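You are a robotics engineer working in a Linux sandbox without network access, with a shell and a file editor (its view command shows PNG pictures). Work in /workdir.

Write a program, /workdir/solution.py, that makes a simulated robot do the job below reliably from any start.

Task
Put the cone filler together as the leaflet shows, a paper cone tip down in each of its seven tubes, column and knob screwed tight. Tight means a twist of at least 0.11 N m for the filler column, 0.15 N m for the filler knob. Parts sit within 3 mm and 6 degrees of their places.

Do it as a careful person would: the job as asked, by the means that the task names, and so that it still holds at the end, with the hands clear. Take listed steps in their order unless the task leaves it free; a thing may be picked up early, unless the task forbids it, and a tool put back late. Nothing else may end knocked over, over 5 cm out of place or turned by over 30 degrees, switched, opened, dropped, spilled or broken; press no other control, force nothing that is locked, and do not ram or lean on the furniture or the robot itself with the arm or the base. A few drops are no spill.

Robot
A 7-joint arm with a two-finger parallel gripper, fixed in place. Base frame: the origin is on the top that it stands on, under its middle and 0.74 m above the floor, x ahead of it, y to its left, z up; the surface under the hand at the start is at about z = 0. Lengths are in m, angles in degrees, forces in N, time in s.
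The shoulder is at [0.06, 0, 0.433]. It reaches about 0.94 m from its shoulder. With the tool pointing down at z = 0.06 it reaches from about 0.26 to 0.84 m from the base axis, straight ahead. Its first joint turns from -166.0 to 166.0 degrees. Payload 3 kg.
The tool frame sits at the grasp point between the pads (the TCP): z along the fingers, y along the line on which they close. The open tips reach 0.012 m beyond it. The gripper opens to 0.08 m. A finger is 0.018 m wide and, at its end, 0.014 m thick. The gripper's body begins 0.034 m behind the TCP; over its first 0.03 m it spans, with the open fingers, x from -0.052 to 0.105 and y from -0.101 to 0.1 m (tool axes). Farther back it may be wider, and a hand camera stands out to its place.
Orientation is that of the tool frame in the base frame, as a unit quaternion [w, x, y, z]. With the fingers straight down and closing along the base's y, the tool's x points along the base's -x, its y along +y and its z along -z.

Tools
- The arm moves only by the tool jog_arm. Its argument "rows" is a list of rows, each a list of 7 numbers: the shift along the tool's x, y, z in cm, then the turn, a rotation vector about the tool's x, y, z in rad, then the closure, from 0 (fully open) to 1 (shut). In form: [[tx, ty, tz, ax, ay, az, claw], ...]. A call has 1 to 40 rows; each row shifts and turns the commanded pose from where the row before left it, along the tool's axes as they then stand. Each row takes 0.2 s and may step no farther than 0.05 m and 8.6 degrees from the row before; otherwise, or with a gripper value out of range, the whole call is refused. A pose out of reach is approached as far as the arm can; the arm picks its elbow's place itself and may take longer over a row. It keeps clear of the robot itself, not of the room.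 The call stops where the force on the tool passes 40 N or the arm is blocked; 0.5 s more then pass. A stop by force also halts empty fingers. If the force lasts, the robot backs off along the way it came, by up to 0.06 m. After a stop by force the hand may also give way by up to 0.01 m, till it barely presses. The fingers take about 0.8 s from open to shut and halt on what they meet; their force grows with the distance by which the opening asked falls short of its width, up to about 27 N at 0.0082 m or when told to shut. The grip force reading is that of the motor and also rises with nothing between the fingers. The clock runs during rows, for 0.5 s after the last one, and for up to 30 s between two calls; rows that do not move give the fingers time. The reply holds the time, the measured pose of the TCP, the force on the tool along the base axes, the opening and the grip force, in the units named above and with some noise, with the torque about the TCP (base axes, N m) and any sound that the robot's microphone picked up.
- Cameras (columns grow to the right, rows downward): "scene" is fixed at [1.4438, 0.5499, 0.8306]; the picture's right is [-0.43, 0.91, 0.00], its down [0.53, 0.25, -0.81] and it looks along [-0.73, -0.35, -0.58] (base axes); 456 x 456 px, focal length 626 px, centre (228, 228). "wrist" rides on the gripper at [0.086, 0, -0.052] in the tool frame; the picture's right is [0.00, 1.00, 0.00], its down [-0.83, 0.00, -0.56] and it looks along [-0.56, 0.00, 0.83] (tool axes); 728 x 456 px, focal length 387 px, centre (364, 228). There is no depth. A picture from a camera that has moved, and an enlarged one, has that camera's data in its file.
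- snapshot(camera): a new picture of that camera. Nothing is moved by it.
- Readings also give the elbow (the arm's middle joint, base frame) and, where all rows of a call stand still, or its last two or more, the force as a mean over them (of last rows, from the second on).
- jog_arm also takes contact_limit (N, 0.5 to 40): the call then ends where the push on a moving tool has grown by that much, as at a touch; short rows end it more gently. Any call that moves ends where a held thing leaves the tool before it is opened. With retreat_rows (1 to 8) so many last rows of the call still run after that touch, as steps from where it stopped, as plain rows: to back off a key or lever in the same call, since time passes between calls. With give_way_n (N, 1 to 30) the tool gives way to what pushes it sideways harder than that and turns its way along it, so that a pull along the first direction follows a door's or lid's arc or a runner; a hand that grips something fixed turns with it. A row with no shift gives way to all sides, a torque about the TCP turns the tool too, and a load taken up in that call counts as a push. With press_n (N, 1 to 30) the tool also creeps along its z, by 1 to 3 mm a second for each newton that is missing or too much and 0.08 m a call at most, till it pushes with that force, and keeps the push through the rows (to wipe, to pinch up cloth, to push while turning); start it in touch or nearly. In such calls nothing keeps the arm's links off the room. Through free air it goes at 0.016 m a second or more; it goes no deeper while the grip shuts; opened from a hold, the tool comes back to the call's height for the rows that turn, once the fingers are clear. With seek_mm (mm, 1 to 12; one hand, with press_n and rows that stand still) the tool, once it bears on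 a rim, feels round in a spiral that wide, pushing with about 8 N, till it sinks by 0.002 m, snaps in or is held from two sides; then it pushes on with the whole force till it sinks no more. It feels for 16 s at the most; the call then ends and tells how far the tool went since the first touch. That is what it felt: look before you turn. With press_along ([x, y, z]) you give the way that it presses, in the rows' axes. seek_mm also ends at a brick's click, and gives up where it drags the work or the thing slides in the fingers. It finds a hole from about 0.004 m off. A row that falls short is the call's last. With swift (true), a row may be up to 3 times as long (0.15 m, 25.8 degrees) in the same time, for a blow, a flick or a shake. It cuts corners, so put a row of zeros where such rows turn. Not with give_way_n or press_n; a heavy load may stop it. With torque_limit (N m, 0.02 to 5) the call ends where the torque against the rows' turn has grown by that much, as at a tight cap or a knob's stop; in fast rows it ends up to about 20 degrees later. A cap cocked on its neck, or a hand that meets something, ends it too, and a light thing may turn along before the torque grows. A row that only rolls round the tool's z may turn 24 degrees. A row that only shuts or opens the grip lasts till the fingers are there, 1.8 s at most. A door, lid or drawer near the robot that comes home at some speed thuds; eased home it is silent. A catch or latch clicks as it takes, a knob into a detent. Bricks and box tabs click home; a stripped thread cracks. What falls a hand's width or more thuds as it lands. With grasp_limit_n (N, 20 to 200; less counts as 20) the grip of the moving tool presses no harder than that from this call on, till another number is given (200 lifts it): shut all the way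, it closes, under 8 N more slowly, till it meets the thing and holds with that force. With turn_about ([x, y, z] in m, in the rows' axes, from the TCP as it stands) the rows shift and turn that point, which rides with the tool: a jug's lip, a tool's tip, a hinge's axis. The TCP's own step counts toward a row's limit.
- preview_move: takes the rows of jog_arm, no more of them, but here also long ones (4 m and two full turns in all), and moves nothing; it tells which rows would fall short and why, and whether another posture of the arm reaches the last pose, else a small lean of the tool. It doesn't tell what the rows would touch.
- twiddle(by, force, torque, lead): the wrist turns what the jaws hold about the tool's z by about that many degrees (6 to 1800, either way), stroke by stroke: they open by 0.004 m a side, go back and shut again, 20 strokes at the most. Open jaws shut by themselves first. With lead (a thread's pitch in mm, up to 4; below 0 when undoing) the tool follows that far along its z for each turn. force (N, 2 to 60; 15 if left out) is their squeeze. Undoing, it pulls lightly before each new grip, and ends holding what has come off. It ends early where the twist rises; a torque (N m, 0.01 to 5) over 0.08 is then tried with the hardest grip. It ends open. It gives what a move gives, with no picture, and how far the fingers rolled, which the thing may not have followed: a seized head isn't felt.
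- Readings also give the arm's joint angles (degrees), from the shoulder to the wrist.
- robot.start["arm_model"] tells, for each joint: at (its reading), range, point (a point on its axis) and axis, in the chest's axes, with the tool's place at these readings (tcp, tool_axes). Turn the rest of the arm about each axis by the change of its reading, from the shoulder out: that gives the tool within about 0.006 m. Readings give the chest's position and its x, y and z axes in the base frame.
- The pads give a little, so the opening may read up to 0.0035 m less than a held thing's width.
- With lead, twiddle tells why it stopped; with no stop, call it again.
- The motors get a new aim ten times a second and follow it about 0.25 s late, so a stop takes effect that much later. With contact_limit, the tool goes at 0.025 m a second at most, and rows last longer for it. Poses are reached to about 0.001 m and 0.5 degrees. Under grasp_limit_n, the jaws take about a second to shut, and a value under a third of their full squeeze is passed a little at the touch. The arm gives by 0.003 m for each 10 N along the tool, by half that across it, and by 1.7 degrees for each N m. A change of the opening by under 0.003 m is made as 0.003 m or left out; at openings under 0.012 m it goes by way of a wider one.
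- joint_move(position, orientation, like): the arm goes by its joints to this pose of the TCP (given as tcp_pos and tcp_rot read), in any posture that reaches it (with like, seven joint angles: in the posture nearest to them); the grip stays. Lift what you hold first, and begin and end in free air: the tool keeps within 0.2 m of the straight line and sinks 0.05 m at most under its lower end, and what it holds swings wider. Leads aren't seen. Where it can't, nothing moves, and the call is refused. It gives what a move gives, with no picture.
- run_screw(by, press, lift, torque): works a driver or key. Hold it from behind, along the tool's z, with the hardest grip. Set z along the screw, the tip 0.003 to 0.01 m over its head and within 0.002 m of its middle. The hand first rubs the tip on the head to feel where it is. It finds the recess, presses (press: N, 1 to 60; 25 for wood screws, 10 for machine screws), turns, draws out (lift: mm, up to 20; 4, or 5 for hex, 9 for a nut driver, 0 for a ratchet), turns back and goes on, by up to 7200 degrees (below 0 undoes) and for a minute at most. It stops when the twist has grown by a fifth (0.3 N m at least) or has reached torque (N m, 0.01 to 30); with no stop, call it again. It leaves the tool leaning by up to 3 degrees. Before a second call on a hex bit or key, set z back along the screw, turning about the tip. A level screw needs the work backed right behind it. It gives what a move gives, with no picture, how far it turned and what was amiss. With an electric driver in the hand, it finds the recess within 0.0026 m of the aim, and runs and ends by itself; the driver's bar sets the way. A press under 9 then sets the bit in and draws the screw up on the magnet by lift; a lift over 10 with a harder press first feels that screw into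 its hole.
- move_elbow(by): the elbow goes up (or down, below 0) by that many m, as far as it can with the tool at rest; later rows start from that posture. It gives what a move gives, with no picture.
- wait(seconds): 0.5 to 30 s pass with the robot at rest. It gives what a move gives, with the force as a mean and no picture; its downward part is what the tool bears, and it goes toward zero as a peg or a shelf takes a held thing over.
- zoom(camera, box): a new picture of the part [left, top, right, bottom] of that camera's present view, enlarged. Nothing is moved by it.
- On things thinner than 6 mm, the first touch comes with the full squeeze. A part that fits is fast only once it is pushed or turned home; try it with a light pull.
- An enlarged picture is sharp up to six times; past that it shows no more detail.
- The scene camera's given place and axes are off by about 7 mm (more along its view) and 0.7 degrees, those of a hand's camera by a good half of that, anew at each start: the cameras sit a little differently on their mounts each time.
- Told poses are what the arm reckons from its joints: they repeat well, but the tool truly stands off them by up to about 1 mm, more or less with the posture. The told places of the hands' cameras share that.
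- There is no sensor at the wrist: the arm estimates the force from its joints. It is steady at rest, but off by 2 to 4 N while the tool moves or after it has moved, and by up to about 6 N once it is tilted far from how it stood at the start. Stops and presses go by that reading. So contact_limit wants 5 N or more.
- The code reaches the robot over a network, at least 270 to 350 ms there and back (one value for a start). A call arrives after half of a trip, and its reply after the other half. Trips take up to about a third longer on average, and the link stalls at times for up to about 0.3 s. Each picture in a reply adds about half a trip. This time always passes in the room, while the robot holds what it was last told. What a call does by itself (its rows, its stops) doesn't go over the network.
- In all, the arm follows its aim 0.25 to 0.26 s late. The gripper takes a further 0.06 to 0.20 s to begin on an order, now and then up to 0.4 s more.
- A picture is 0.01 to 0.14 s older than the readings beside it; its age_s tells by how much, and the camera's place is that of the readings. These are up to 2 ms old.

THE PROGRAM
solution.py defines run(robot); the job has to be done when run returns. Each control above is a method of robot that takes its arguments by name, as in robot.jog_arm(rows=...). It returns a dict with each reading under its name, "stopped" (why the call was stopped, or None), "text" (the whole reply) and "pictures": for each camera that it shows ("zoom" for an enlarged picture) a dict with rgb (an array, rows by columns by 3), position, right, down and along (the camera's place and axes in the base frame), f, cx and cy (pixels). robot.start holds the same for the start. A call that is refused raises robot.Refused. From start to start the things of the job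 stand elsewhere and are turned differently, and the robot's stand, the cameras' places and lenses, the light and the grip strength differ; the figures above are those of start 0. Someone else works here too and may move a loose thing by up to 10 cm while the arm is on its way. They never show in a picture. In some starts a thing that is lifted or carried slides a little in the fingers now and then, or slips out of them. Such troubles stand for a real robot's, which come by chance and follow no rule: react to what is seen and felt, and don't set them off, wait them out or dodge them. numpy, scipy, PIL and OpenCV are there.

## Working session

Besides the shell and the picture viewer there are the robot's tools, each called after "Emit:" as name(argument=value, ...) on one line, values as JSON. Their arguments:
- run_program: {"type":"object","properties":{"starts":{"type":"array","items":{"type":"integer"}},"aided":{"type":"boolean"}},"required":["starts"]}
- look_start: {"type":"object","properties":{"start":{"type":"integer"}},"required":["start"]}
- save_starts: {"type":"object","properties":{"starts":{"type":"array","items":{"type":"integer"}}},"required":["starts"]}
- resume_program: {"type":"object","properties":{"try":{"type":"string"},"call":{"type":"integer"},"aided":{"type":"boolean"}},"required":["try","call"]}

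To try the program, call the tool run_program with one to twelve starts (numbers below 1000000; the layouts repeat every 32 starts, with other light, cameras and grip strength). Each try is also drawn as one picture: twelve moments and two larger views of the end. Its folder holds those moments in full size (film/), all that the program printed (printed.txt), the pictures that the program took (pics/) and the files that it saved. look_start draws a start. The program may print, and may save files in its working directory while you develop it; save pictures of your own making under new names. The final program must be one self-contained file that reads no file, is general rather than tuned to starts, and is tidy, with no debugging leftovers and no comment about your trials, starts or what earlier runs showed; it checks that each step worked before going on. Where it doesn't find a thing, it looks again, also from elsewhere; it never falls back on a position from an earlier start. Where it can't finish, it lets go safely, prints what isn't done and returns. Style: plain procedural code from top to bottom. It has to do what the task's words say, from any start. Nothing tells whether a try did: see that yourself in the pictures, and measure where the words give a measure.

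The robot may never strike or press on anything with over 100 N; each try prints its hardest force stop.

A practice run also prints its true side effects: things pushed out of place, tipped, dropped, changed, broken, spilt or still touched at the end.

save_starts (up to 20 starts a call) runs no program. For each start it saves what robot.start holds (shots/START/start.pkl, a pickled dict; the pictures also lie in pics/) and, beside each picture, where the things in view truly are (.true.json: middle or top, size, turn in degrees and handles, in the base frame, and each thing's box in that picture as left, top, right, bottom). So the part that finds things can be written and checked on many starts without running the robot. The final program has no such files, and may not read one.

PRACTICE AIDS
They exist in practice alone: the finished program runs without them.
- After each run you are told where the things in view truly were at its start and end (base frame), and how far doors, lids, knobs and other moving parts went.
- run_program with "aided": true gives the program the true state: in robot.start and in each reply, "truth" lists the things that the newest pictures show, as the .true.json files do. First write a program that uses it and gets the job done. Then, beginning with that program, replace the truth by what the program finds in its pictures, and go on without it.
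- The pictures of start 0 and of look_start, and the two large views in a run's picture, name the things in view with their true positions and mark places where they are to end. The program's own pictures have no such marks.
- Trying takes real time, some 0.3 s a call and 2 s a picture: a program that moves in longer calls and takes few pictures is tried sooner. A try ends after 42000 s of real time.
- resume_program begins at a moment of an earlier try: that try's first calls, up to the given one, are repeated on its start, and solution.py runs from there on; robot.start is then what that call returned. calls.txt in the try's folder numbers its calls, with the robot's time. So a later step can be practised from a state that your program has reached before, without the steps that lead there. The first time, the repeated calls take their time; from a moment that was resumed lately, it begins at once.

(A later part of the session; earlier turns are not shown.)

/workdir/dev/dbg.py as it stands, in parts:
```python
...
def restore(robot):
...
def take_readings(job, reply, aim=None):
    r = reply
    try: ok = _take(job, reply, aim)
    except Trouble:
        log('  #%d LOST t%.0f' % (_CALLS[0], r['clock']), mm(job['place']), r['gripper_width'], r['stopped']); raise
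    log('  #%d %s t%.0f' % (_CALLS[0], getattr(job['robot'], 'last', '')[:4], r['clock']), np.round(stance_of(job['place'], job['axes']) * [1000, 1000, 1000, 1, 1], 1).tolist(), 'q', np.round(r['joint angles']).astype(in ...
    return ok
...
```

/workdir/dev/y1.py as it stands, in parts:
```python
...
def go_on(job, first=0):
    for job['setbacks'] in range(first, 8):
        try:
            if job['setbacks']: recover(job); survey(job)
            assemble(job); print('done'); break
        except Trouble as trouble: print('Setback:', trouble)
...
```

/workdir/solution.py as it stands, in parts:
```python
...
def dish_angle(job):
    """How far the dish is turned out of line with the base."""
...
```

```bash
cd /workdir && cat src/80_place.py
```

```text
# ---------------------------------------------------------------- putting in

# The twist that ends the screwing down, and the angle that is turned in long strokes before it.
TWIST = {'column': 0.09, 'knob': 0.175}
QUICK_TURN = {'column': 1700, 'knob': 2010}
LEAD = 0.00125
# What the knob's twist has over the column's turns the column on, and the dish with it: the twists that
# the fingers try on the thin column, and for each the angle by which the dish is then set back beforehand.
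SET_BACK = {0.23: 0, 0.18: 0, 0.15: 4, 0.115: 7}


def holding(job, foot, heading):
    """The tool's pose that has the held part upright with its foot at a place."""
    axes = tool_axes([0, 0, 0, heading, lean_in_hand(job['held']['turn'])])
    axes = turn(np.cross(axes @ job['held']['turn'][:, 2], UP)) @ axes
    return foot - axes @ job['held']['offset'], axes


def lined_up(job, frame):
    """The headings at which the held part's holes lie over those of a frame."""
    axes = holding(job, np.zeros(3), 0)[1]
    return bearing(frame[:, 0]) - bearing(axes @ job['held']['turn'][:, 0]) + np.arange(7) * PITCH


def carry(job, seat, frame, failed):
    """Brings the held part upright over a seat, by choice not at a heading that has failed; returns the hand's heading."""
    part, height = job['held'], RELEASE[job['held']['kind']][0]
    place = flat(seat) + UP * holding(job, UP * height, 0)[0][2]
    options = seat_stances(job, part, place, lean_in_hand(part['turn']), None if frame is None else lined_up(job, frame))
    options.sort(key=lambda option: option[0] + 5 * sum(abs(wrap(option[1][3] - other)) < 20 for other in failed))
    log('ends', [(round(float(c), 1), s[3:].round().tolist()) for c, s in options[:3]])
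    for _, stance in options[:4]:
        if travel(job, stance_of(*holding(job, flat(seat) + UP * OVER_FILLER, stance[3])), depth=OVER_FILLER - height):
            return stance[3]
    raise Trouble(f"the {part['kind']} could not be brought to the filler")


def steer(job, foot, heading, step=0.003):
    """Takes the held part's foot to a place, aiming off by as much as the arm lags sideways."""
    lag = flat(held_pose(job, job['aim'])[0] - held_pose(job)[0])
    return move(job, *holding(job, foot + lag, heading), step=step, contact_limit=6)


def lower(job, foot, heading, step=0.003):
    """Lowers the held part until its foot is at a place or it meets something twice; tells whether it got there."""
    if not steer(job, foot, heading, step):
        rise(job, 0.002)
        steer(job, foot, heading, step)
    log('lowered', mm(held_pose(job)[0] - foot))
    return held_pose(job)[0][2] < foot[2] + 0.002


def feel_in(job):
    """Feels round with the held part for the hole under it."""
    take_readings(job, job['robot'].jog_arm(rows=[[0] * 6 + [job['claw']]] * 3, press_n=7, seek_mm=4,
                                            press_along=(job['axes'].T @ -UP).tolist()))


def sink(job, foot, heading, step=0.003):
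    """Lowers the held part into a hole, and feels for it if it meets the rim; tells whether it went in."""
    arrived = lower(job, foot, heading, step)
    if arrived or job['held']['kind'] == 'cone':
        return arrived
    feel_in(job)
    reached = held_pose(job)[0]
    log('FELT', mm(reached - foot))
    return reached[2] < foot[2] + 0.002 or lower(job, flat(reached) + UP * foot[2], heading, step)


def find_mouth(job, view, kind, seat):
    """Where this view puts the way in to a seat, and the seat itself. If that is hidden, the filler's rims are checked."""
    base, lean = job['base'], lean_in_hand(job['held']['turn'])
    if kind in WIDE or lean < -35 or (kind == 'cone' and lean > 45):
        outline = np.vstack([OUTLINE['base'][:40], lifted(OUTLINE['disc'][:40], SEAT['disc'])][:1 + is_set(job, 'disc')])
        shown = inside(view, trace(view, outline, base['place'][None], LEVEL)[0]).mean()
        score = search([shrink(view, seat, 0.001)], outline, grid(base['place'], 0.002, 0.0005))[0]
        score *= 0.6 / np.clip(shown, 0.01, 0.6)
        log('filler seen', round(shown, 2), round(score, 2))
        if shown > 0.1 and score < 0.3:
            raise Trouble('the filler is not where it was')
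        return flat(seat), flat(seat)
    mark = {'column': 'base', 'tube': 'disc', 'cone': 'tube', 'knob': 'dish'}[kind]
    guess = flat(seat if kind == 'cone' else base['place']) + UP * SEAT[mark]
    score, place, frame = locate([view], OUTLINE[mark], guess, 0.005, 0.0007)
    log('mouth', mark, round(score, 2), mm(place - guess), round(wrap(bearing(frame[:, 0]) - bearing(base['frame'][:, 0]), PITCH), 1))
    if score < (0.25 if mark == 'disc' else 0.45):
        raise Trouble('the filler is not where it was')
    seat = flat(seat + place - guess)
    mouths = flat(place) + HOLES @ frame.T
    return mouths[gap(mouths, seat).argmin()] if kind == 'tube' else seat, seat


def set_on_thread(job, axis, heading):
    """Lowers the held column or knob onto its stud and starts its thread; tells whether it went on.

    The thread pulls the part true with a jerk as it takes, so the hand is centred first.
    """
    kind = job['held']['kind']
    lower(job, axis + UP * SEAT[kind], heading, 0.002)
    if kind == 'knob' or held_pose(job)[0][2] > RELEASE[kind][0] + 0.0025:
        feel_in(job)
    foot = held_pose(job)[0]
    log('FOOT', mm(foot - axis))
    if not -0.005 < foot[2] - RELEASE[kind][0] < 0.0025 or (kind == 'column' and gap(foot, axis) > 0.002):
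        return False
    for _ in range(3):
        steer(job, foot if kind == 'knob' else axis + UP * foot[2], heading)
    log('settled', mm(held_pose(job)[0] - axis))
    down = job['axes'].T @ -UP
    rows = [[*(down * 0.004), *(down * 0.07), job['claw']]] * 20
    take_readings(job, job['robot'].jog_arm(rows=np.array(rows).tolist(), turn_about=job['held']['offset'].tolist()))
    return True


def set_in(job, mouth, seat, heading):
    """Lowers the held part through a mouth to where it is let go; tells whether it got there."""
    kind = job['held']['kind']
    for height in (0.008, 0.003):
        steer(job, mouth + UP * (MOUTH[kind] + height), heading, 0.01)
    if kind in SCREWED:
        return set_on_thread(job, mouth, heading)
    if not sink(job, mouth + UP * (MOUTH[kind] - 0.01), heading):
        return False
    if kind == 'tube':
        lower(job, seat + UP * (BASE_TOP + 0.005), heading, 0.005)
    return sink(job, (seat if kind in SLIM else flat(held_pose(job)[0])) + UP * RELEASE[kind][0], heading, 0.004)


def put_in(job, seat):
    """Brings the held part to its seat and sets it in; returns the hand's heading."""
    part, kind = job['held'], job['held']['kind']
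    frame, failed = job['base']['frame'] if kind in WIDE else None, []
    for _ in range(4):
        offset, heading = part['offset'], carry(job, seat, frame, failed)
        for height in {'column': (0.08, 0.047), 'tube': (0.14, 0.08), 'cone': (0.135,)}.get(kind, (OVER_FILLER,)):
            if height < OVER_FILLER and not lower(job, flat(seat) + UP * height, heading, 0.01):
                part['knocked'] = True
                rise(job, 0.02)
            view = check_hold(job)
            if part['knocked']:
                raise Trouble(f'the {kind} has turned in the fingers')
            mouth, seat = find_mouth(job, view, kind, seat)
            if np.linalg.norm(part['offset'] - offset) > 0.004:
                break
        else:
            if frame is not None:
                heading += min(wrap(lined_up(job, frame) - heading), key=abs)
            if set_in(job, mouth, seat, heading):
                return heading
            log('NOT IN')
            failed.append(heading)
            part['knocked'] = True
            rise(job, MOUTH[kind] + 0.015 - held_pose(job)[0][2])
    raise Trouble(f'the {kind} would not go in')


def let_go(job, state, opening):
    part = job['held']
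    part['place'], part['frame'] = held_pose(job)
    part['state'], job['held'] = state, None
    set_jaws(job, opening)
    return part


def unwind(job, place, heading):
    """Turns the open hand back, against the sense of screwing in, and brings it down to a place."""
    now = stance_of(*job['aim'])[3]
    for share in (0.5, 1.0):
        move(job, place + UP * 0.002, tool_axes([0, 0, 0, now + share * ((heading - now + 60) % 360 - 60), 0]))
    move(job, place, contact_limit=8)


def twist_rises(job, part, heading, angle, twist):
    """Turns a part that stands on its thread by an angle; tells whether it met a twist on the way."""
    kind = part['kind']
    unwind(job, part['place'] + UP * GRIP[kind][0], heading)
    reply = job['robot'].twiddle(by=float(angle), force=60, torque=twist, lead=LEAD * 1000)
    take_readings(job, reply)
    job['claw'] = 1 - reply['gripper_width'] / 0.08
    job['turned'][kind] += reply['fingers rolled']
    part['place'] = flat(part['place']) + UP * max(SEAT[kind], part['place'][2] - reply['fingers rolled'] / 360 * LEAD)
    log('TW', kind, round(angle), twist, reply['fingers rolled'], job['turned'][kind], bool(reply['stopped']))
    return 'torque asked' in str(reply['stopped'])


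def run_down(job, part, heading):
    """Screws a part down in long strokes. They overshoot, so for the knob they end short of its seat."""
    kind = part['kind']
    for _ in range(3):
        to_go = QUICK_TURN[kind] - job['turned'][kind]
        if to_go < 10 or twist_rises(job, part, heading, min(to_go, 900), TWIST[kind]):
            break
    unwind(job, part['place'] + UP * GRIP[kind][0], heading)


def screw_home(job, part, heading):
    """Turns a part in short strokes until it has met its twist twice, and the column on as far as the fingers can."""
    kind, met = part['kind'], 0
    for _ in range(50):
        overdue = job['turned'][kind] - QUICK_TURN[kind]
        met += twist_rises(job, part, heading, np.clip(max(-overdue, overdue / 12), 10, 900), TWIST[kind])
        if met == 2:
            break
    else:
        raise Trouble(f'the {kind} did not come tight')
    if kind == 'column':
        reached = next((twist for twist in SET_BACK if twist_rises(job, part, heading, 40, twist)), min(SET_BACK))
        job['set back'] = SET_BACK[reached]
    job['tight'].add(kind)
    unwind(job, part['place'] + UP * GRIP[kind][0], heading)


def check_seat(job, part, seat):
    """Draws the hand up and looks whether the part sits in its seat."""
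    kind = part['kind']
    rise(job, 0.05 if kind in SLIM else 0.07)
    view = look(job, seat + UP * BULK[kind][-1][1] * 0.9, ENLARGE[kind])
    outline = OUTLINE[kind][:28] if kind == 'cone' else OUTLINE[kind]
    score, place, frame = locate([view], outline, seat, 0.005, 0.0003 if kind == 'cone' else 0.002)
    log('SEATED', kind, round(score, 2), mm(place - seat), round(wrap(bearing(frame[:, 0]) - bearing(job['base']['frame'][:, 0]), PITCH), 1))
    if score < IN_PLACE[kind] - 0.07 or gap(place, seat) > 0.005 or abs(place - seat)[2] > 0.004:
        lose(job, part, 'does not seem to sit right')
    part['place'] = seat
    if kind == 'column':
        _, place, frame = locate([look(job)], OUTLINE['base'], job['base']['place'], 0.005)
        log('base', round(_, 2), mm(place - job['base']['place']), round(wrap(bearing(frame[:, 0]) - bearing(job['base']['frame'][:, 0]), PITCH), 1))
        job['base'].update(place=place, frame=frame)


def dish_angle(job):
    """How far the dish is turned out of line with the base."""
    seat = seat_of(job, 'dish', None)
    views = closer_views(job, seat + UP * 0.02, 0.25, 1.5)
    score, _, frame = locate(views, OUTLINE['dish'], seat, 0.005) if views else (0, None, None)
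    if score < 0.3:
        raise Trouble('the dish was not made out')
    log('ASKEW', round(score, 2), round(wrap(bearing(frame[:, 0]) - bearing(job['base']['frame'][:, 0]), PITCH), 1))
    return wrap(bearing(frame[:, 0]) - bearing(job['base']['frame'][:, 0]), PITCH)


def turn_dish(job, angle):
    """Takes the dish by its rim and turns it round the column."""
    middle, points = seat_of(job, 'dish', None) + UP * 0.026, obstacles(job, [part_in(job, 'dish')])
    stances = [np.array([*(middle + spin(heading) @ [0, side * 0.0615, 0]), heading, 0])
               for heading in range(0, 360, 30) for side in (-1, 1)]
    set_jaws(job, 0.016)
    for stance in cheapest([(crowding(stance, 0.016, around(points, middle)), stance) for stance in stances])[:4]:
        if travel(job, raised(stance, 0.06), depth=0.06) and move(job, stance[:3], step=0.01, contact_limit=8):
            set_jaws(job, 0)
            rows = np.tile([0, 0, 0, *(job['axes'].T @ UP * np.radians(angle / 10)), job['claw']], (10, 1))
            axis = job['axes'].T @ (middle - job['place'])
            take_readings(job, job['robot'].jog_arm(rows=rows.tolist(), turn_about=axis.tolist()))
            set_jaws(job, 0.016)
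            rise(job, 0.06)
            return
    raise Trouble('the rim of the dish is out of reach')
```

```bash
cd /workdir && cat src/90_run.py
```

```text
# ---------------------------------------------------------------- the job

# Setbacks in a row, with no step gained, after which the job is given up.
PATIENCE = 6


def fit_part(job, kind, hole):
    seat = seat_of(job, kind, hole)
    if job['held'] and job['held']['kind'] != kind:
        set_down(job)
    if not job['held']:
        fetch(job, kind, seat)
    job['tight'].discard(kind)
    job['turned'][kind] = 0
    heading = put_in(job, seat)
    part = let_go(job, 'set', RELEASE[kind][1])
    part['hole'] = hole
    if kind in SCREWED:
        run_down(job, part, heading)
    check_seat(job, part, seat)


def tighten(job, part):
    """Makes fast a column or knob that is on its thread."""
    kind, seat = part['kind'], seat_of(job, part['kind'], None)
    if kind == 'knob' and job['set back']:
        turn_dish(job, job['set back'] - dish_angle(job))
        job['set back'] = 0
    set_jaws(job, RELEASE[kind][1])
    for _, stance in seat_stances(job, part, part['place'] + UP * GRIP[kind][0], 0)[:4]:
        if travel(job, raised(stance, 0.06), depth=0.06):
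            screw_home(job, part, stance[3])
            check_seat(job, part, seat)
            return
    raise Trouble(f'the {kind} is out of reach')


def line_up_dish(job):
    """Turns the dish on if the knob has left it short of its place. The other way would loosen the column."""
    angle = dish_angle(job)
    if angle > 3.5:
        job['tight'].discard('knob')
        turn_dish(job, 1 - angle)
        tighten(job, part_in(job, 'knob'))
        angle = dish_angle(job)
    if abs(angle) > 6:
        raise Trouble('the dish is out of line')
    job['in line'] = True


def assemble(job):
    """Does, in order, those steps that are still open. Tubes and cones are looked over before the dish hides them."""
    if not job['held'] and job['stalled'] < 2:
        make_room(job)
    for k, (kind, hole) in enumerate(STEPS):
        if kind == 'dish' and not job['covered']:
            review_filler(job, job['base']['place'])
            job['covered'] = all(is_set(job, *step) for step in STEPS[:k])
            if not job['covered']:
                raise Trouble('a tube or a cone is missing from the filler')
        if not is_set(job, kind, hole):
            fit_part(job, kind, hole)
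        if kind in SCREWED and kind not in job['tight']:
            tighten(job, part_in(job, kind))
    line_up_dish(job)


def recover(job):
    """Readies the hand to look round. A part stays in it, unless it is wide or was in it at the last setback too."""
    held = job['held']
    if not held:
        set_jaws(job, max(0.024, job['reply']['gripper_width']))
    elif held['kind'] in WIDE or held is job['kept']:
        set_down(job)
    job['kept'] = job['held']


def withdraw(job):
    """Lets go of what is still in the hand, as low as it can, and takes the hand clear."""
    if job['held']:
        with contextlib.suppress(Trouble):
            set_down(job)
    if job['held']:
        job['held'] = None
        move(job, flat(job['aim'][0]) + UP * 0.02, step=0.01, contact_limit=6)
    set_jaws(job, max(0.03, job['reply']['gripper_width']))
    for stance in way_up(stance_of(*job['aim']), 0.3)[1:]:
        move(job, stance[:3])


def open_steps(job):
    steps = [kind if hole is None else f'{kind} {hole + 1}' for kind, hole in STEPS
             if not is_set(job, kind, hole) or (kind in SCREWED and kind not in job['tight'])]
    return steps if job['in line'] else steps + ['dish in line with the tubes']


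def run(robot):
    job = {'robot': robot, 'claw': 0.0, 'mount': np.zeros(6), 'fixed': robot_stand(), 'spots': [], 'barred': [],
           'base': None, 'parts': [], 'racks': {'cone': [], 'tube': []}, 'held': None, 'kept': None, 'tight': set(),
           'turned': {'column': 0, 'knob': 0}, 'set back': 0, 'covered': False, 'in line': False,
           'setbacks': 0, 'stalled': 0}
    take_readings(job, robot.start)
    fewest = len(open_steps(job))
    while open_steps(job) and job['stalled'] < PATIENCE:
        try:
            recover(job)
            survey(job)
            assemble(job)
        except (Trouble, robot.Refused, ValueError) as trouble:
            print(f'Setback: {trouble}')
            job['setbacks'] += 1
        job['stalled'] = 1 if len(open_steps(job)) < fewest else job['stalled'] + 1
        fewest = min(fewest, len(open_steps(job)))
    withdraw(job)
    print('Not done: ' + ', '.join(open_steps(job)) if open_steps(job) else 'The cone filler is put together.')
```

```bash
cd /workdir && cat dev/u5.sh; ls; ls -d tries/* 2>/dev/null | tail -20; cat dev/final.py; cat dev/ends.py
```

```text
grep -h "^TW\|^ASKEW\|^SEATED\|^KNOB\|^EXC\|Error" runs/$1/log.txt | tr '\n' ';' | sed 's/;TW/\nTW/g' | cut -c1-170
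dev
final_v15.py
final_v16.py
pics
runs
shots
solution.py
src
src_v1
src_v10
src_v11
src_v12
src_v13
src_v14
src_v15
src_v16
src_v2
src_v3
src_v4
src_v5
src_v6
src_v7
src_v8
src_v9
start0
tmp
import glob, ast, re, collections
s = ''.join(open(f).read() for f in sorted(glob.glob('/workdir/src/[0-9]*.py')))
s = ''.join(l for l in s.splitlines(True) if not l.lstrip().startswith('log('))
assert not re.search(r'\b(log|mm)\(', s)
tree = ast.parse(s)
loads = collections.Counter(n.id for n in ast.walk(tree) if isinstance(n, ast.Name) and isinstance(n.ctx, ast.Load))
for n in tree.body:
    names = [n.name] if isinstance(n, (ast.FunctionDef, ast.ClassDef)) else [a.asname or a.name for a in n.names] if isinstance(n, (ast.Import, ast.ImportFrom)) else [m.id for m in ast.walk(n) if isinstance(m, ast.Name) and isinstance(m.ctx, ast.Store)]
    for name in names:
        if not loads[name] and name != 'run': print('unused', name)
    if isinstance(n, ast.FunctionDef):
        used = {m.id for m in ast.walk(n) if isinstance(m, ast.Name) and isinstance(m.ctx, ast.Load)}
        for name in {m.id for m in ast.walk(n) if isinstance(m, ast.Name) and isinstance(m.ctx, ast.Store)} | {a.arg for f in ast.walk(n) if isinstance(f, ast.FunctionDef) for a in f.args.args}:
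            if name not in used and name != '_': print('unused in', n.name, name)
import builtins
defined = {m.id for m in ast.walk(tree) if isinstance(m, ast.Name) and isinstance(m.ctx, ast.Store)} | {m.arg for m in ast.walk(tree) if isinstance(m, ast.arg)} | {m.name for m in ast.walk(tree) if isinstance(m, (ast.FunctionDef, ast.ClassDef, ast.ExceptHandler))} | {a.asname or a.name for m in ast.walk(tree) if isinstance(m, (ast.Import, ast.ImportFrom)) for a in m.names} | set(dir(builtins))
print('undefined', set(loads) - defined)
print('lines', s.count('\n'), 'long', [(k + 1, len(l)) for k, l in enumerate(s.splitlines()) if len(l) > 130])
open('/workdir/solution.py', 'w').write(s)
import sys,glob
from PIL import Image, ImageDraw
ds=sorted(glob.glob(f'/workdir/runs/{sys.argv[1]}_*'))
W=Image.new('RGB',(4*400,((len(ds)+3)//4)*400))
for k,d in enumerate(ds):
    im=Image.open(sorted(glob.glob(d+'/film/*'))[-1]).convert('RGB') if len(sys.argv)<3 else Image.open(sorted(glob.glob(d+'/pics/*.png'))[-1]).convert('RGB')
    w,h=im.size; s=min(w,h); im=im.crop(((w-s)//2,0,(w+s)//2,s)).resize((400,400),Image.LANCZOS)
    ImageDraw.Draw(im).text((5,5),d.split('_')[-1],fill='white')
    W.paste(im,(k%4*400,k//4*400))
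W.save('/workdir/tmp/ends%s.png'%('' if len(sys.argv)<3 else '2'))
```

```bash
cd /workdir && ls runs | tail -40; for d in $(ls runs | tail -30); do if [ -f runs/$d/log.txt ]; then echo "== $d"; grep -h "^TW column 40\|^ASKEW" runs/$d/log.txt | tr '\n' ';' | cut -c1-300; echo; fi; done
```

```text
081_start227
081_start228
081_start229
081_start230
081_start231
081_start241
081_start245
081_start251
081_start252
082_start232
082_start233
082_start234
082_start235
082_start236
082_start237
082_start238
082_start239
082_start240
082_start242
082_start243
082_start247
083_start231
084_start231
085_start231
086_start222
086_start228
086_start231
087_start222
088_start228
089_start228
090_start228
091_start256
091_start257
092_start228
093_start228
094_start222
095_start222
095_start228
095_start252
095_start257
== 083_start231

== 084_start231

== 085_start231

== 086_start222
TW column 40 0.21 40.0 1390.0 False;TW column 40 0.17 40.0 1430.0 False;TW column 40 0.145 40.0 1470.0 False;TW column 40 0.115 22.0 1492.0 True;ASKEW 0.56 -6.4;

== 086_start228
TW column 40 0.21 40.0 1405.0 False;TW column 40 0.17 40.0 1445.0 False;TW column 40 0.145 40.0 1485.0 False;TW column 40 0.115 1.0 1486.0 True;ASKEW 0.55 -4.0;

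== 086_start231
TW column 40 0.21 11.0 1360.0 True;ASKEW 0.61 0.5;

== 087_start222

== 088_start228
ASKEW 0.55 -4.8;

== 089_start228
ASKEW 0.53 3.5;ASKEW 0.52 3.4;ASKEW 0.53 3.4;ASKEW 0.52 3.4;ASKEW 0.54 2.8;ASKEW 0.54 2.8;ASKEW 0.52 2.8;ASKEW 0.53 2.8;ASKEW 0.53 2.8;ASKEW 0.54 2.9;ASKEW 0.53 2.9;ASKEW 0.52 2.7;ASKEW 0.51 6.2;ASKEW 0.52 5.4;ASKEW 0.53 5.4;ASKEW 0.53 5.0;ASKEW 0.52 5.2;ASKEW 0.52 4.5;ASKEW 0.53 4.4;

== 090_start228
ASKEW 0.55 -6.4;

== 092_start228
ASKEW 0.54 -6.4;ASKEW 0.55 -1.0;ASKEW 0.55 0.9;ASKEW 0.55 -7.2;

== 093_start228
ASKEW 0.53 3.2;ASKEW 0.54 2.8;ASKEW 0.54 2.8;ASKEW 0.55 2.7;ASKEW 0.54 2.7;ASKEW 0.55 -0.2;ASKEW 0.57 -2.4;ASKEW 0.54 -3.3;ASKEW 0.55 -2.4;ASKEW 0.55 -4.7;ASKEW 0.55 -5.6;ASKEW 0.54 -5.7;ASKEW 0.55 -5.7;

== 094_start222
ASKEW 0.6 -6.5;ASKEW 0.61 -6.6;ASKEW 0.6 -7.0;ASKEW 0.59 -0.0;

== 095_start222
TW column 40 0.23 40.0 1366.0 False;TW column 40 0.18 40.0 1406.0 False;TW column 40 0.15 40.0 1446.0 False;TW column 40 0.115 2.0 1448.0 True;ASKEW 0.61 0.2;ASKEW 0.6 -2.2;

== 095_start228
TW column 40 0.23 40.0 1389.0 False;TW column 40 0.18 40.0 1429.0 False;TW column 40 0.15 2.0 1431.0 True;ASKEW 0.63 -0.1;ASKEW 0.62 -4.4;

== 095_start252
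TW column 40 0.23 40.0 1384.0 False;TW column 40 0.18 40.0 1424.0 False;TW column 40 0.15 40.0 1464.0 False;TW column 40 0.115 22.0 1486.0 True;ASKEW 0.68 -0.2;ASKEW 0.67 -4.7;

== 095_start257
TW column 40 0.23 40.0 1390.0 False;TW column 40 0.18 40.0 1430.0 False;TW column 40 0.15 17.0 1447.0 True;ASKEW 0.67 0.0;ASKEW 0.66 -3.0;
```

```bash
cd /workdir && python3 - <<'E'
import re
f='src/80_place.py'
s=open(f).read()
s=s.replace("SET_BACK = {0.23: 0, 0.18: 0, 0.15: 4, 0.115: 7}","SET_BACK = {0.23: 0, 0.18: 2, 0.15: 6, 0.115: 9}")
open(f,'w').write(s)
E
cat dev/mk.py; ls dev | tr '\n' ' '; cat dev/x21*; cat dev/y1*
```

```text
import sys, glob, pickle, zlib, base64
s = ''.join(open(f).read() for f in sorted(glob.glob('/workdir/src/[0-9]*.py'))) + open('/workdir/dev/dbg.py').read() + (open('/workdir/dev/y1.py').read() if sys.argv[1] != 'y1' else '')
if len(sys.argv) > 2:
    f = glob.glob(f'/workdir/runs/{sys.argv[2]}*/mark_{sys.argv[3]}.pkl')[0]; b = open(f, 'rb').read()
    print(f, 'call', pickle.loads(b)[1]); s += '_STATE = %r\n' % base64.b64encode(zlib.compress(b))
open('/workdir/solution.py', 'w').write(s + open(f'/workdir/dev/{sys.argv[1]}.py').read())
c1.py c2.py c3.py c4.py c5.py cg.py dbg.py e.py e1.py e10.py e11.py e12.py e2.py e3.py e4.py e5.py e6.py e7.py e8.py e9.py ed.py ends.py final.py g1.py g2.py g3.py g4.py g5.py g6.py g7.py g8.py g9.py geo.py h1.py h2.py h3.py h4.py h5.py h6.py h7.py j1.py j2.py j3.py j4.py k1.py k2.py k3.py k4.py kin.py l1.py l2.py l3.py l4.py l5.py l6.py l7.py lg.sh lib.py m1.py mc.py mc2.py mk.py mk2.py mont.py n1.py n2.py n3.py n4.py n5.py n6.py n7.py n8.py n9.py p1.py q1.py q2.py q3.py q4.py q5.py r1.py r10.py r11.py r12.py r13.py r14.py r2.py r3.py r4.py r5.py r6.py r7.py r8.py r9.py s1.py s2.py s3.py sh.sh st.py t.py t1.py t2.py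 t3.py t4.py t5.py t6.py t7.py t8.py tr.py tw.py tw2.py u1.py u2.py u3.py u4.py u5.sh v.py v2.py x1.py x10.py x11.py x12.py x13.py x14.py x15.py x16.py x17.py x18.py x19.py x2.py x20.py x21.py x22.py x23.py x24.py x25.py x26.py x27.py x28.py x29.py x3.py x30.py x31.py x32.py x4.py x5.py x6.py x7.py x8.py x9.py xlib.py y1.py y2.py y3.py y4.py y5.py y6.py z1.py @guarded
def run(robot):
    job = restore(robot)
    take_readings(job, job['robot'].wait(seconds=0.5))
    go_on(job)
_fit, _survey, _recover, _run0 = fit_part, survey, recover, run
def fit_part(job, kind, hole):
    log('STEP', kind, hole)
    try: _fit(job, kind, hole)
    except Trouble as t:
        log('TROUBLE', t); mark(job, 'trouble%d' % _CALLS[0]); raise
    mark(job, '%s%s' % (kind, '' if hole is None else hole))
def survey(job):
    try: _survey(job)
    except Trouble as t:
        log('TROUBLE', t); raise
    mark(job, 'stock%d' % _CALLS[0] if job['setbacks'] else 'survey')
def go_on(job, first=0):
    for job['setbacks'] in range(first, 8):
        try:
            if job['setbacks']: recover(job); survey(job)
            assemble(job); print('done'); break
        except Trouble as trouble: print('Setback:', trouble)
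def guarded(f):
    def g(robot):
        import traceback
        try: f(robot)
        except Exception: log(traceback.format_exc()); print('EXC', traceback.format_exc()[-400:])
    return g
run = guarded(lambda robot: _run0(_Counted(robot)))
_tighten = tighten
def tighten(job, part):
    log('STEP tighten', part['kind'])
    try: _tighten(job, part)
    except Trouble as t:
        log('TROUBLE', t); mark(job, 'trouble%d' % _CALLS[0]); raise
    mark(job, 'tight_' + part['kind'])
```

```bash
cd /workdir && cat > dev/x33.py <<'E'
@guarded
def run(robot):
    job = restore(robot)
    take_readings(job, job['robot'].wait(seconds=0.5))
    job['set back'] = 13
    go_on(job)
E
ls runs/095_start257/*.pkl; python3 dev/mk.py x33 095_start257 knobNone 2>&1 | tail -1; python3 dev/mk.py x33 095_start257 knob 2>&1 | tail -1
```

```text
runs/095_start257/000_look.pkl
runs/095_start257/001_look.pkl
runs/095_start257/002_look.pkl
runs/095_start257/003_look.pkl
runs/095_start257/004_look.pkl
runs/095_start257/005_look.pkl
runs/095_start257/006_look.pkl
runs/095_start257/007_look.pkl
runs/095_start257/008_look.pkl
runs/095_start257/009_look.pkl
runs/095_start257/010_look.pkl
runs/095_start257/011_look.pkl
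runs/095_start257/012_look.pkl
runs/095_start257/013_look.pkl
runs/095_start257/014_look.pkl
runs/095_start257/015_look.pkl
runs/095_start257/016_look.pkl
runs/095_start257/017_look.pkl
runs/095_start257/018_look.pkl
runs/095_start257/019_look.pkl
runs/095_start257/020_look.pkl
runs/095_start257/021_look.pkl
runs/095_start257/022_look.pkl
runs/095_start257/023_look.pkl
runs/095_start257/024_look.pkl
runs/095_start257/025_look.pkl
runs/095_start257/026_look.pkl
runs/095_start257/027_look.pkl
runs/095_start257/028_look.pkl
runs/095_start257/029_look.pkl
runs/095_start257/030_look.pkl
runs/095_start257/031_look.pkl
runs/095_start257/032_look.pkl
runs/095_start257/033_look.pkl
runs/095_start257/034_look.pkl
runs/095_start257/035_look.pkl
runs/095_start257/036_look.pkl
runs/095_start257/037_look.pkl
runs/095_start257/038_look.pkl
runs/095_start257/039_look.pkl
runs/095_start257/040_look.pkl
runs/095_start257/041_look.pkl
runs/095_start257/042_look.pkl
runs/095_start257/043_look.pkl
runs/095_start257/044_look.pkl
runs/095_start257/045_look.pkl
runs/095_start257/046_look.pkl
runs/095_start257/047_look.pkl
runs/095_start257/048_look.pkl
runs/095_start257/049_look.pkl
runs/095_start257/050_look.pkl
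runs/095_start257/051_look.pkl
runs/095_start257/052_look.pkl
runs/095_start257/053_look.pkl
runs/095_start257/054_look.pkl
runs/095_start257/055_look.pkl
runs/095_start257/056_look.pkl
runs/095_start257/057_look.pkl
runs/095_start257/058_look.pkl
runs/095_start257/059_look.pkl
runs/095_start257/060_look.pkl
runs/095_start257/061_look.pkl
runs/095_start257/062_look.pkl
runs/095_start257/063_look.pkl
runs/095_start257/064_look.pkl
runs/095_start257/065_look.pkl
runs/095_start257/066_look.pkl
runs/095_start257/067_look.pkl
runs/095_start257/068_look.pkl
runs/095_start257/069_look.pkl
runs/095_start257/070_look.pkl
runs/095_start257/071_look.pkl
runs/095_start257/072_look.pkl
runs/095_start257/073_look.pkl
runs/095_start257/074_look.pkl
runs/095_start257/075_look.pkl
runs/095_start257/076_look.pkl
runs/095_start257/077_look.pkl
runs/095_start257/078_look.pkl
runs/095_start257/079_look.pkl
runs/095_start257/080_look.pkl
runs/095_start257/081_look.pkl
runs/095_start257/082_look.pkl
runs/095_start257/083_look.pkl
runs/095_start257/084_look.pkl
runs/095_start257/085_look.pkl
runs/095_start257/086_look.pkl
runs/095_start257/087_look.pkl
runs/095_start257/088_look.pkl
runs/095_start257/089_look.pkl
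runs/095_start257/090_look.pkl
runs/095_start257/091_look.pkl
runs/095_start257/092_look.pkl
runs/095_start257/093_look.pkl
runs/095_start257/094_look.pkl
runs/095_start257/095_look.pkl
runs/095_start257/096_look.pkl
runs/095_start257/097_look.pkl
runs/095_start257/098_look.pkl
runs/095_start257/099_look.pkl
runs/095_start257/100_look.pkl
runs/095_start257/101_look.pkl
runs/095_start257/102_look.pkl
runs/095_start257/103_look.pkl
runs/095_start257/104_look.pkl
runs/095_start257/105_look.pkl
runs/095_start257/106_look.pkl
runs/095_start257/107_look.pkl
runs/095_start257/108_look.pkl
runs/095_start257/109_look.pkl
runs/095_start257/110_look.pkl
runs/095_start257/111_look.pkl
runs/095_start257/112_look.pkl
runs/095_start257/113_look.pkl
runs/095_start257/114_look.pkl
runs/095_start257/115_look.pkl
runs/095_start257/116_look.pkl
runs/095_start257/117_look.pkl
runs/095_start257/118_look.pkl
runs/095_start257/119_look.pkl
runs/095_start257/mark_column.pkl
runs/095_start257/mark_cone0.pkl
runs/095_start257/mark_cone1.pkl
runs/095_start257/mark_cone2.pkl
runs/095_start257/mark_cone3.pkl
runs/095_start257/mark_cone4.pkl
runs/095_start257/mark_cone5.pkl
runs/095_start257/mark_cone6.pkl
runs/095_start257/mark_disc.pkl
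runs/095_start257/mark_dish.pkl
runs/095_start257/mark_knob.pkl
runs/095_start257/mark_stock498.pkl
runs/095_start257/mark_survey.pkl
runs/095_start257/mark_tight_column.pkl
runs/095_start257/mark_tight_knob.pkl
runs/095_start257/mark_trouble475.pkl
runs/095_start257/mark_tube0.pkl
runs/095_start257/mark_tube1.pkl
runs/095_start257/mark_tube2.pkl
runs/095_start257/mark_tube3.pkl
runs/095_start257/mark_tube4.pkl
runs/095_start257/mark_tube5.pkl
runs/095_start257/mark_tube6.pkl
IndexError: list index out of range
/workdir/runs/095_start257/mark_knob.pkl call 542
```

Emit:
resume_program(try="095_start257", call=542)

```text
start 257: the program ran to its end; ended at 1474 s after 81 calls; force stops 0; side effects: none; picture: runs/096_start257/film.png
truly, at the start (base frame, m): filler base middle [0.07, -0.529, 0.017], turned 13.0 degrees; guide disc middle [-0.017, -0.754, 0.011], turned -25.0 degrees; cone tube middle [0.196, -0.81, 0.059], turned 98.0 degrees; paper cone middle [0.254, -0.393, 0.061], turned 92.0 degrees; cone tube middle [0.19, -0.768, 0.059], turned 98.0 degrees; paper cone middle [0.252, -0.351, 0.061], turned 92.0 degrees; cone tube middle [0.184, -0.726, 0.059], turned 98.0 degrees; paper cone middle [0.25, -0.309, 0.061], turned 92.0 degrees; cone tube middle [0.179, -0.685, 0.059], turned 98.0 degrees; paper cone middle [0.249, -0.267, 0.061], turned 92.0 degrees; cone tube middle [0.143, -0.796, 0.059], turned 98.0 degrees; paper cone middle [0.203, -0.374, 0.061], turned 92.0 degrees; cone tube middle [0.138, -0.754, 0.059], turned 98.0 degrees; paper cone middle [0.201, -0.332, 0.061], turned 92.0 degrees; cone tube middle [0.132, -0.712, 0.059], turned 98.0 degrees; paper cone middle [0.2, -0.29, 0.061], turned 92.0 degrees
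truly, at the end (base frame, m): filler base middle [0.07, -0.529, 0.017], turned 13.0 degrees; guide disc middle [0.07, -0.529, 0.073], turned -38.0 degrees; cone tube middle [0.097, -0.563, 0.063], turned -124.0 degrees; paper cone middle [0.113, -0.53, 0.069], turned 108.0 degrees; cone tube middle [0.031, -0.548, 0.063], turned -93.0 degrees; paper cone middle [0.061, -0.487, 0.069], turned 91.0 degrees; cone tube middle [0.06, -0.488, 0.063], turned 172.0 degrees; paper cone middle [0.032, -0.51, 0.069], turned -6.0 degrees; cone tube middle [0.113, -0.529, 0.063], turned -169.0 degrees; paper cone middle [0.059, -0.571, 0.069], turned 30.0 degrees; cone tube middle [0.061, -0.572, 0.063], turned -135.0 degrees; paper cone middle [0.097, -0.496, 0.069], turned 126.0 degrees; cone tube middle [0.031, -0.511, 0.063], turned -176.0 degrees; paper cone middle [0.03, -0.547, 0.069], turned 47.0 degrees; cone tube middle [0.096, -0.495, 0.063], turned -106.0 degrees; paper cone middle [0.097, -0.564, 0.069], turned 49.0 degrees
done
```

```bash
cd /workdir && sh dev/u5.sh 096_start257; cat runs/096_start257/printed.txt | tail -5; grep -n "SET_BACK =" src/80_place.py
```

```text
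ASKEW 0.66 -0.0
TW knob 10 0.175 10.0 2020.0 False
TW knob 10 0.175 10.0 2030.0 False
TW knob 10 0.175 10.0 2040.0 False
TW knob 10 0.175 10.0 2050.0 False
TW knob 10 0.175 10.0 2060.0 False
TW knob 10 0.175 10.0 2070.0 False
TW knob 10 0.175 0.0 2070.0 True
TW knob 10 0.175 0.0 2070.0 True;SEATED knob 0.83 [-0.9, -0.1, 1.2] -0.2;ASKEW 0.65 7.4
TW knob 10 0.175 0.0 2070.0 True
TW knob 10 0.175 0.0 2070.0 True;SEATED knob 0.83 [-0.6, 0.1, 1.2] -0.2;ASKEW 0.66 4.7;
done
11:SET_BACK = {0.23: 0, 0.18: 2, 0.15: 6, 0.115: 9}
```

```bash
cd /workdir && python3 - <<'E'
f='src/90_run.py'
s=open(f).read()
a="""    angle = dish_angle(job)
    if angle > 3.5:
        job['tight'].discard('knob')
"""
b="""    angle = dish_angle(job)
    for _ in range(3):
        if angle < 3.5:
            break
        job['tight'].discard('knob')
"""
assert a in s
open(f,'w').write(s.replace(a,b))
E
sed -n '/^def line_up_dish/,/^def assemble/p' src/90_run.py; python3 dev/final.py && cp solution.py final_v17.py && cp -r src src_v17 && python3 -c "import ast;ast.parse(open('/workdir/solution.py').read())"; df -h /workdir | tail -1
```

```text
def line_up_dish(job):
    """Turns the dish on if the knob has left it short of its place. The other way would loosen the column."""
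    angle = dish_angle(job)
    for _ in range(3):
        if angle < 3.5:
            break
        job['tight'].discard('knob')
        turn_dish(job, 1 - angle)
        tighten(job, part_in(job, 'knob'))
        angle = dish_angle(job)
    if abs(angle) > 6:
        raise Trouble('the dish is out of line')
    job['in line'] = True


def assemble(job):
undefined set()
lines 1877 long []
/dev/vda        252G   29G   53G  36% /
```

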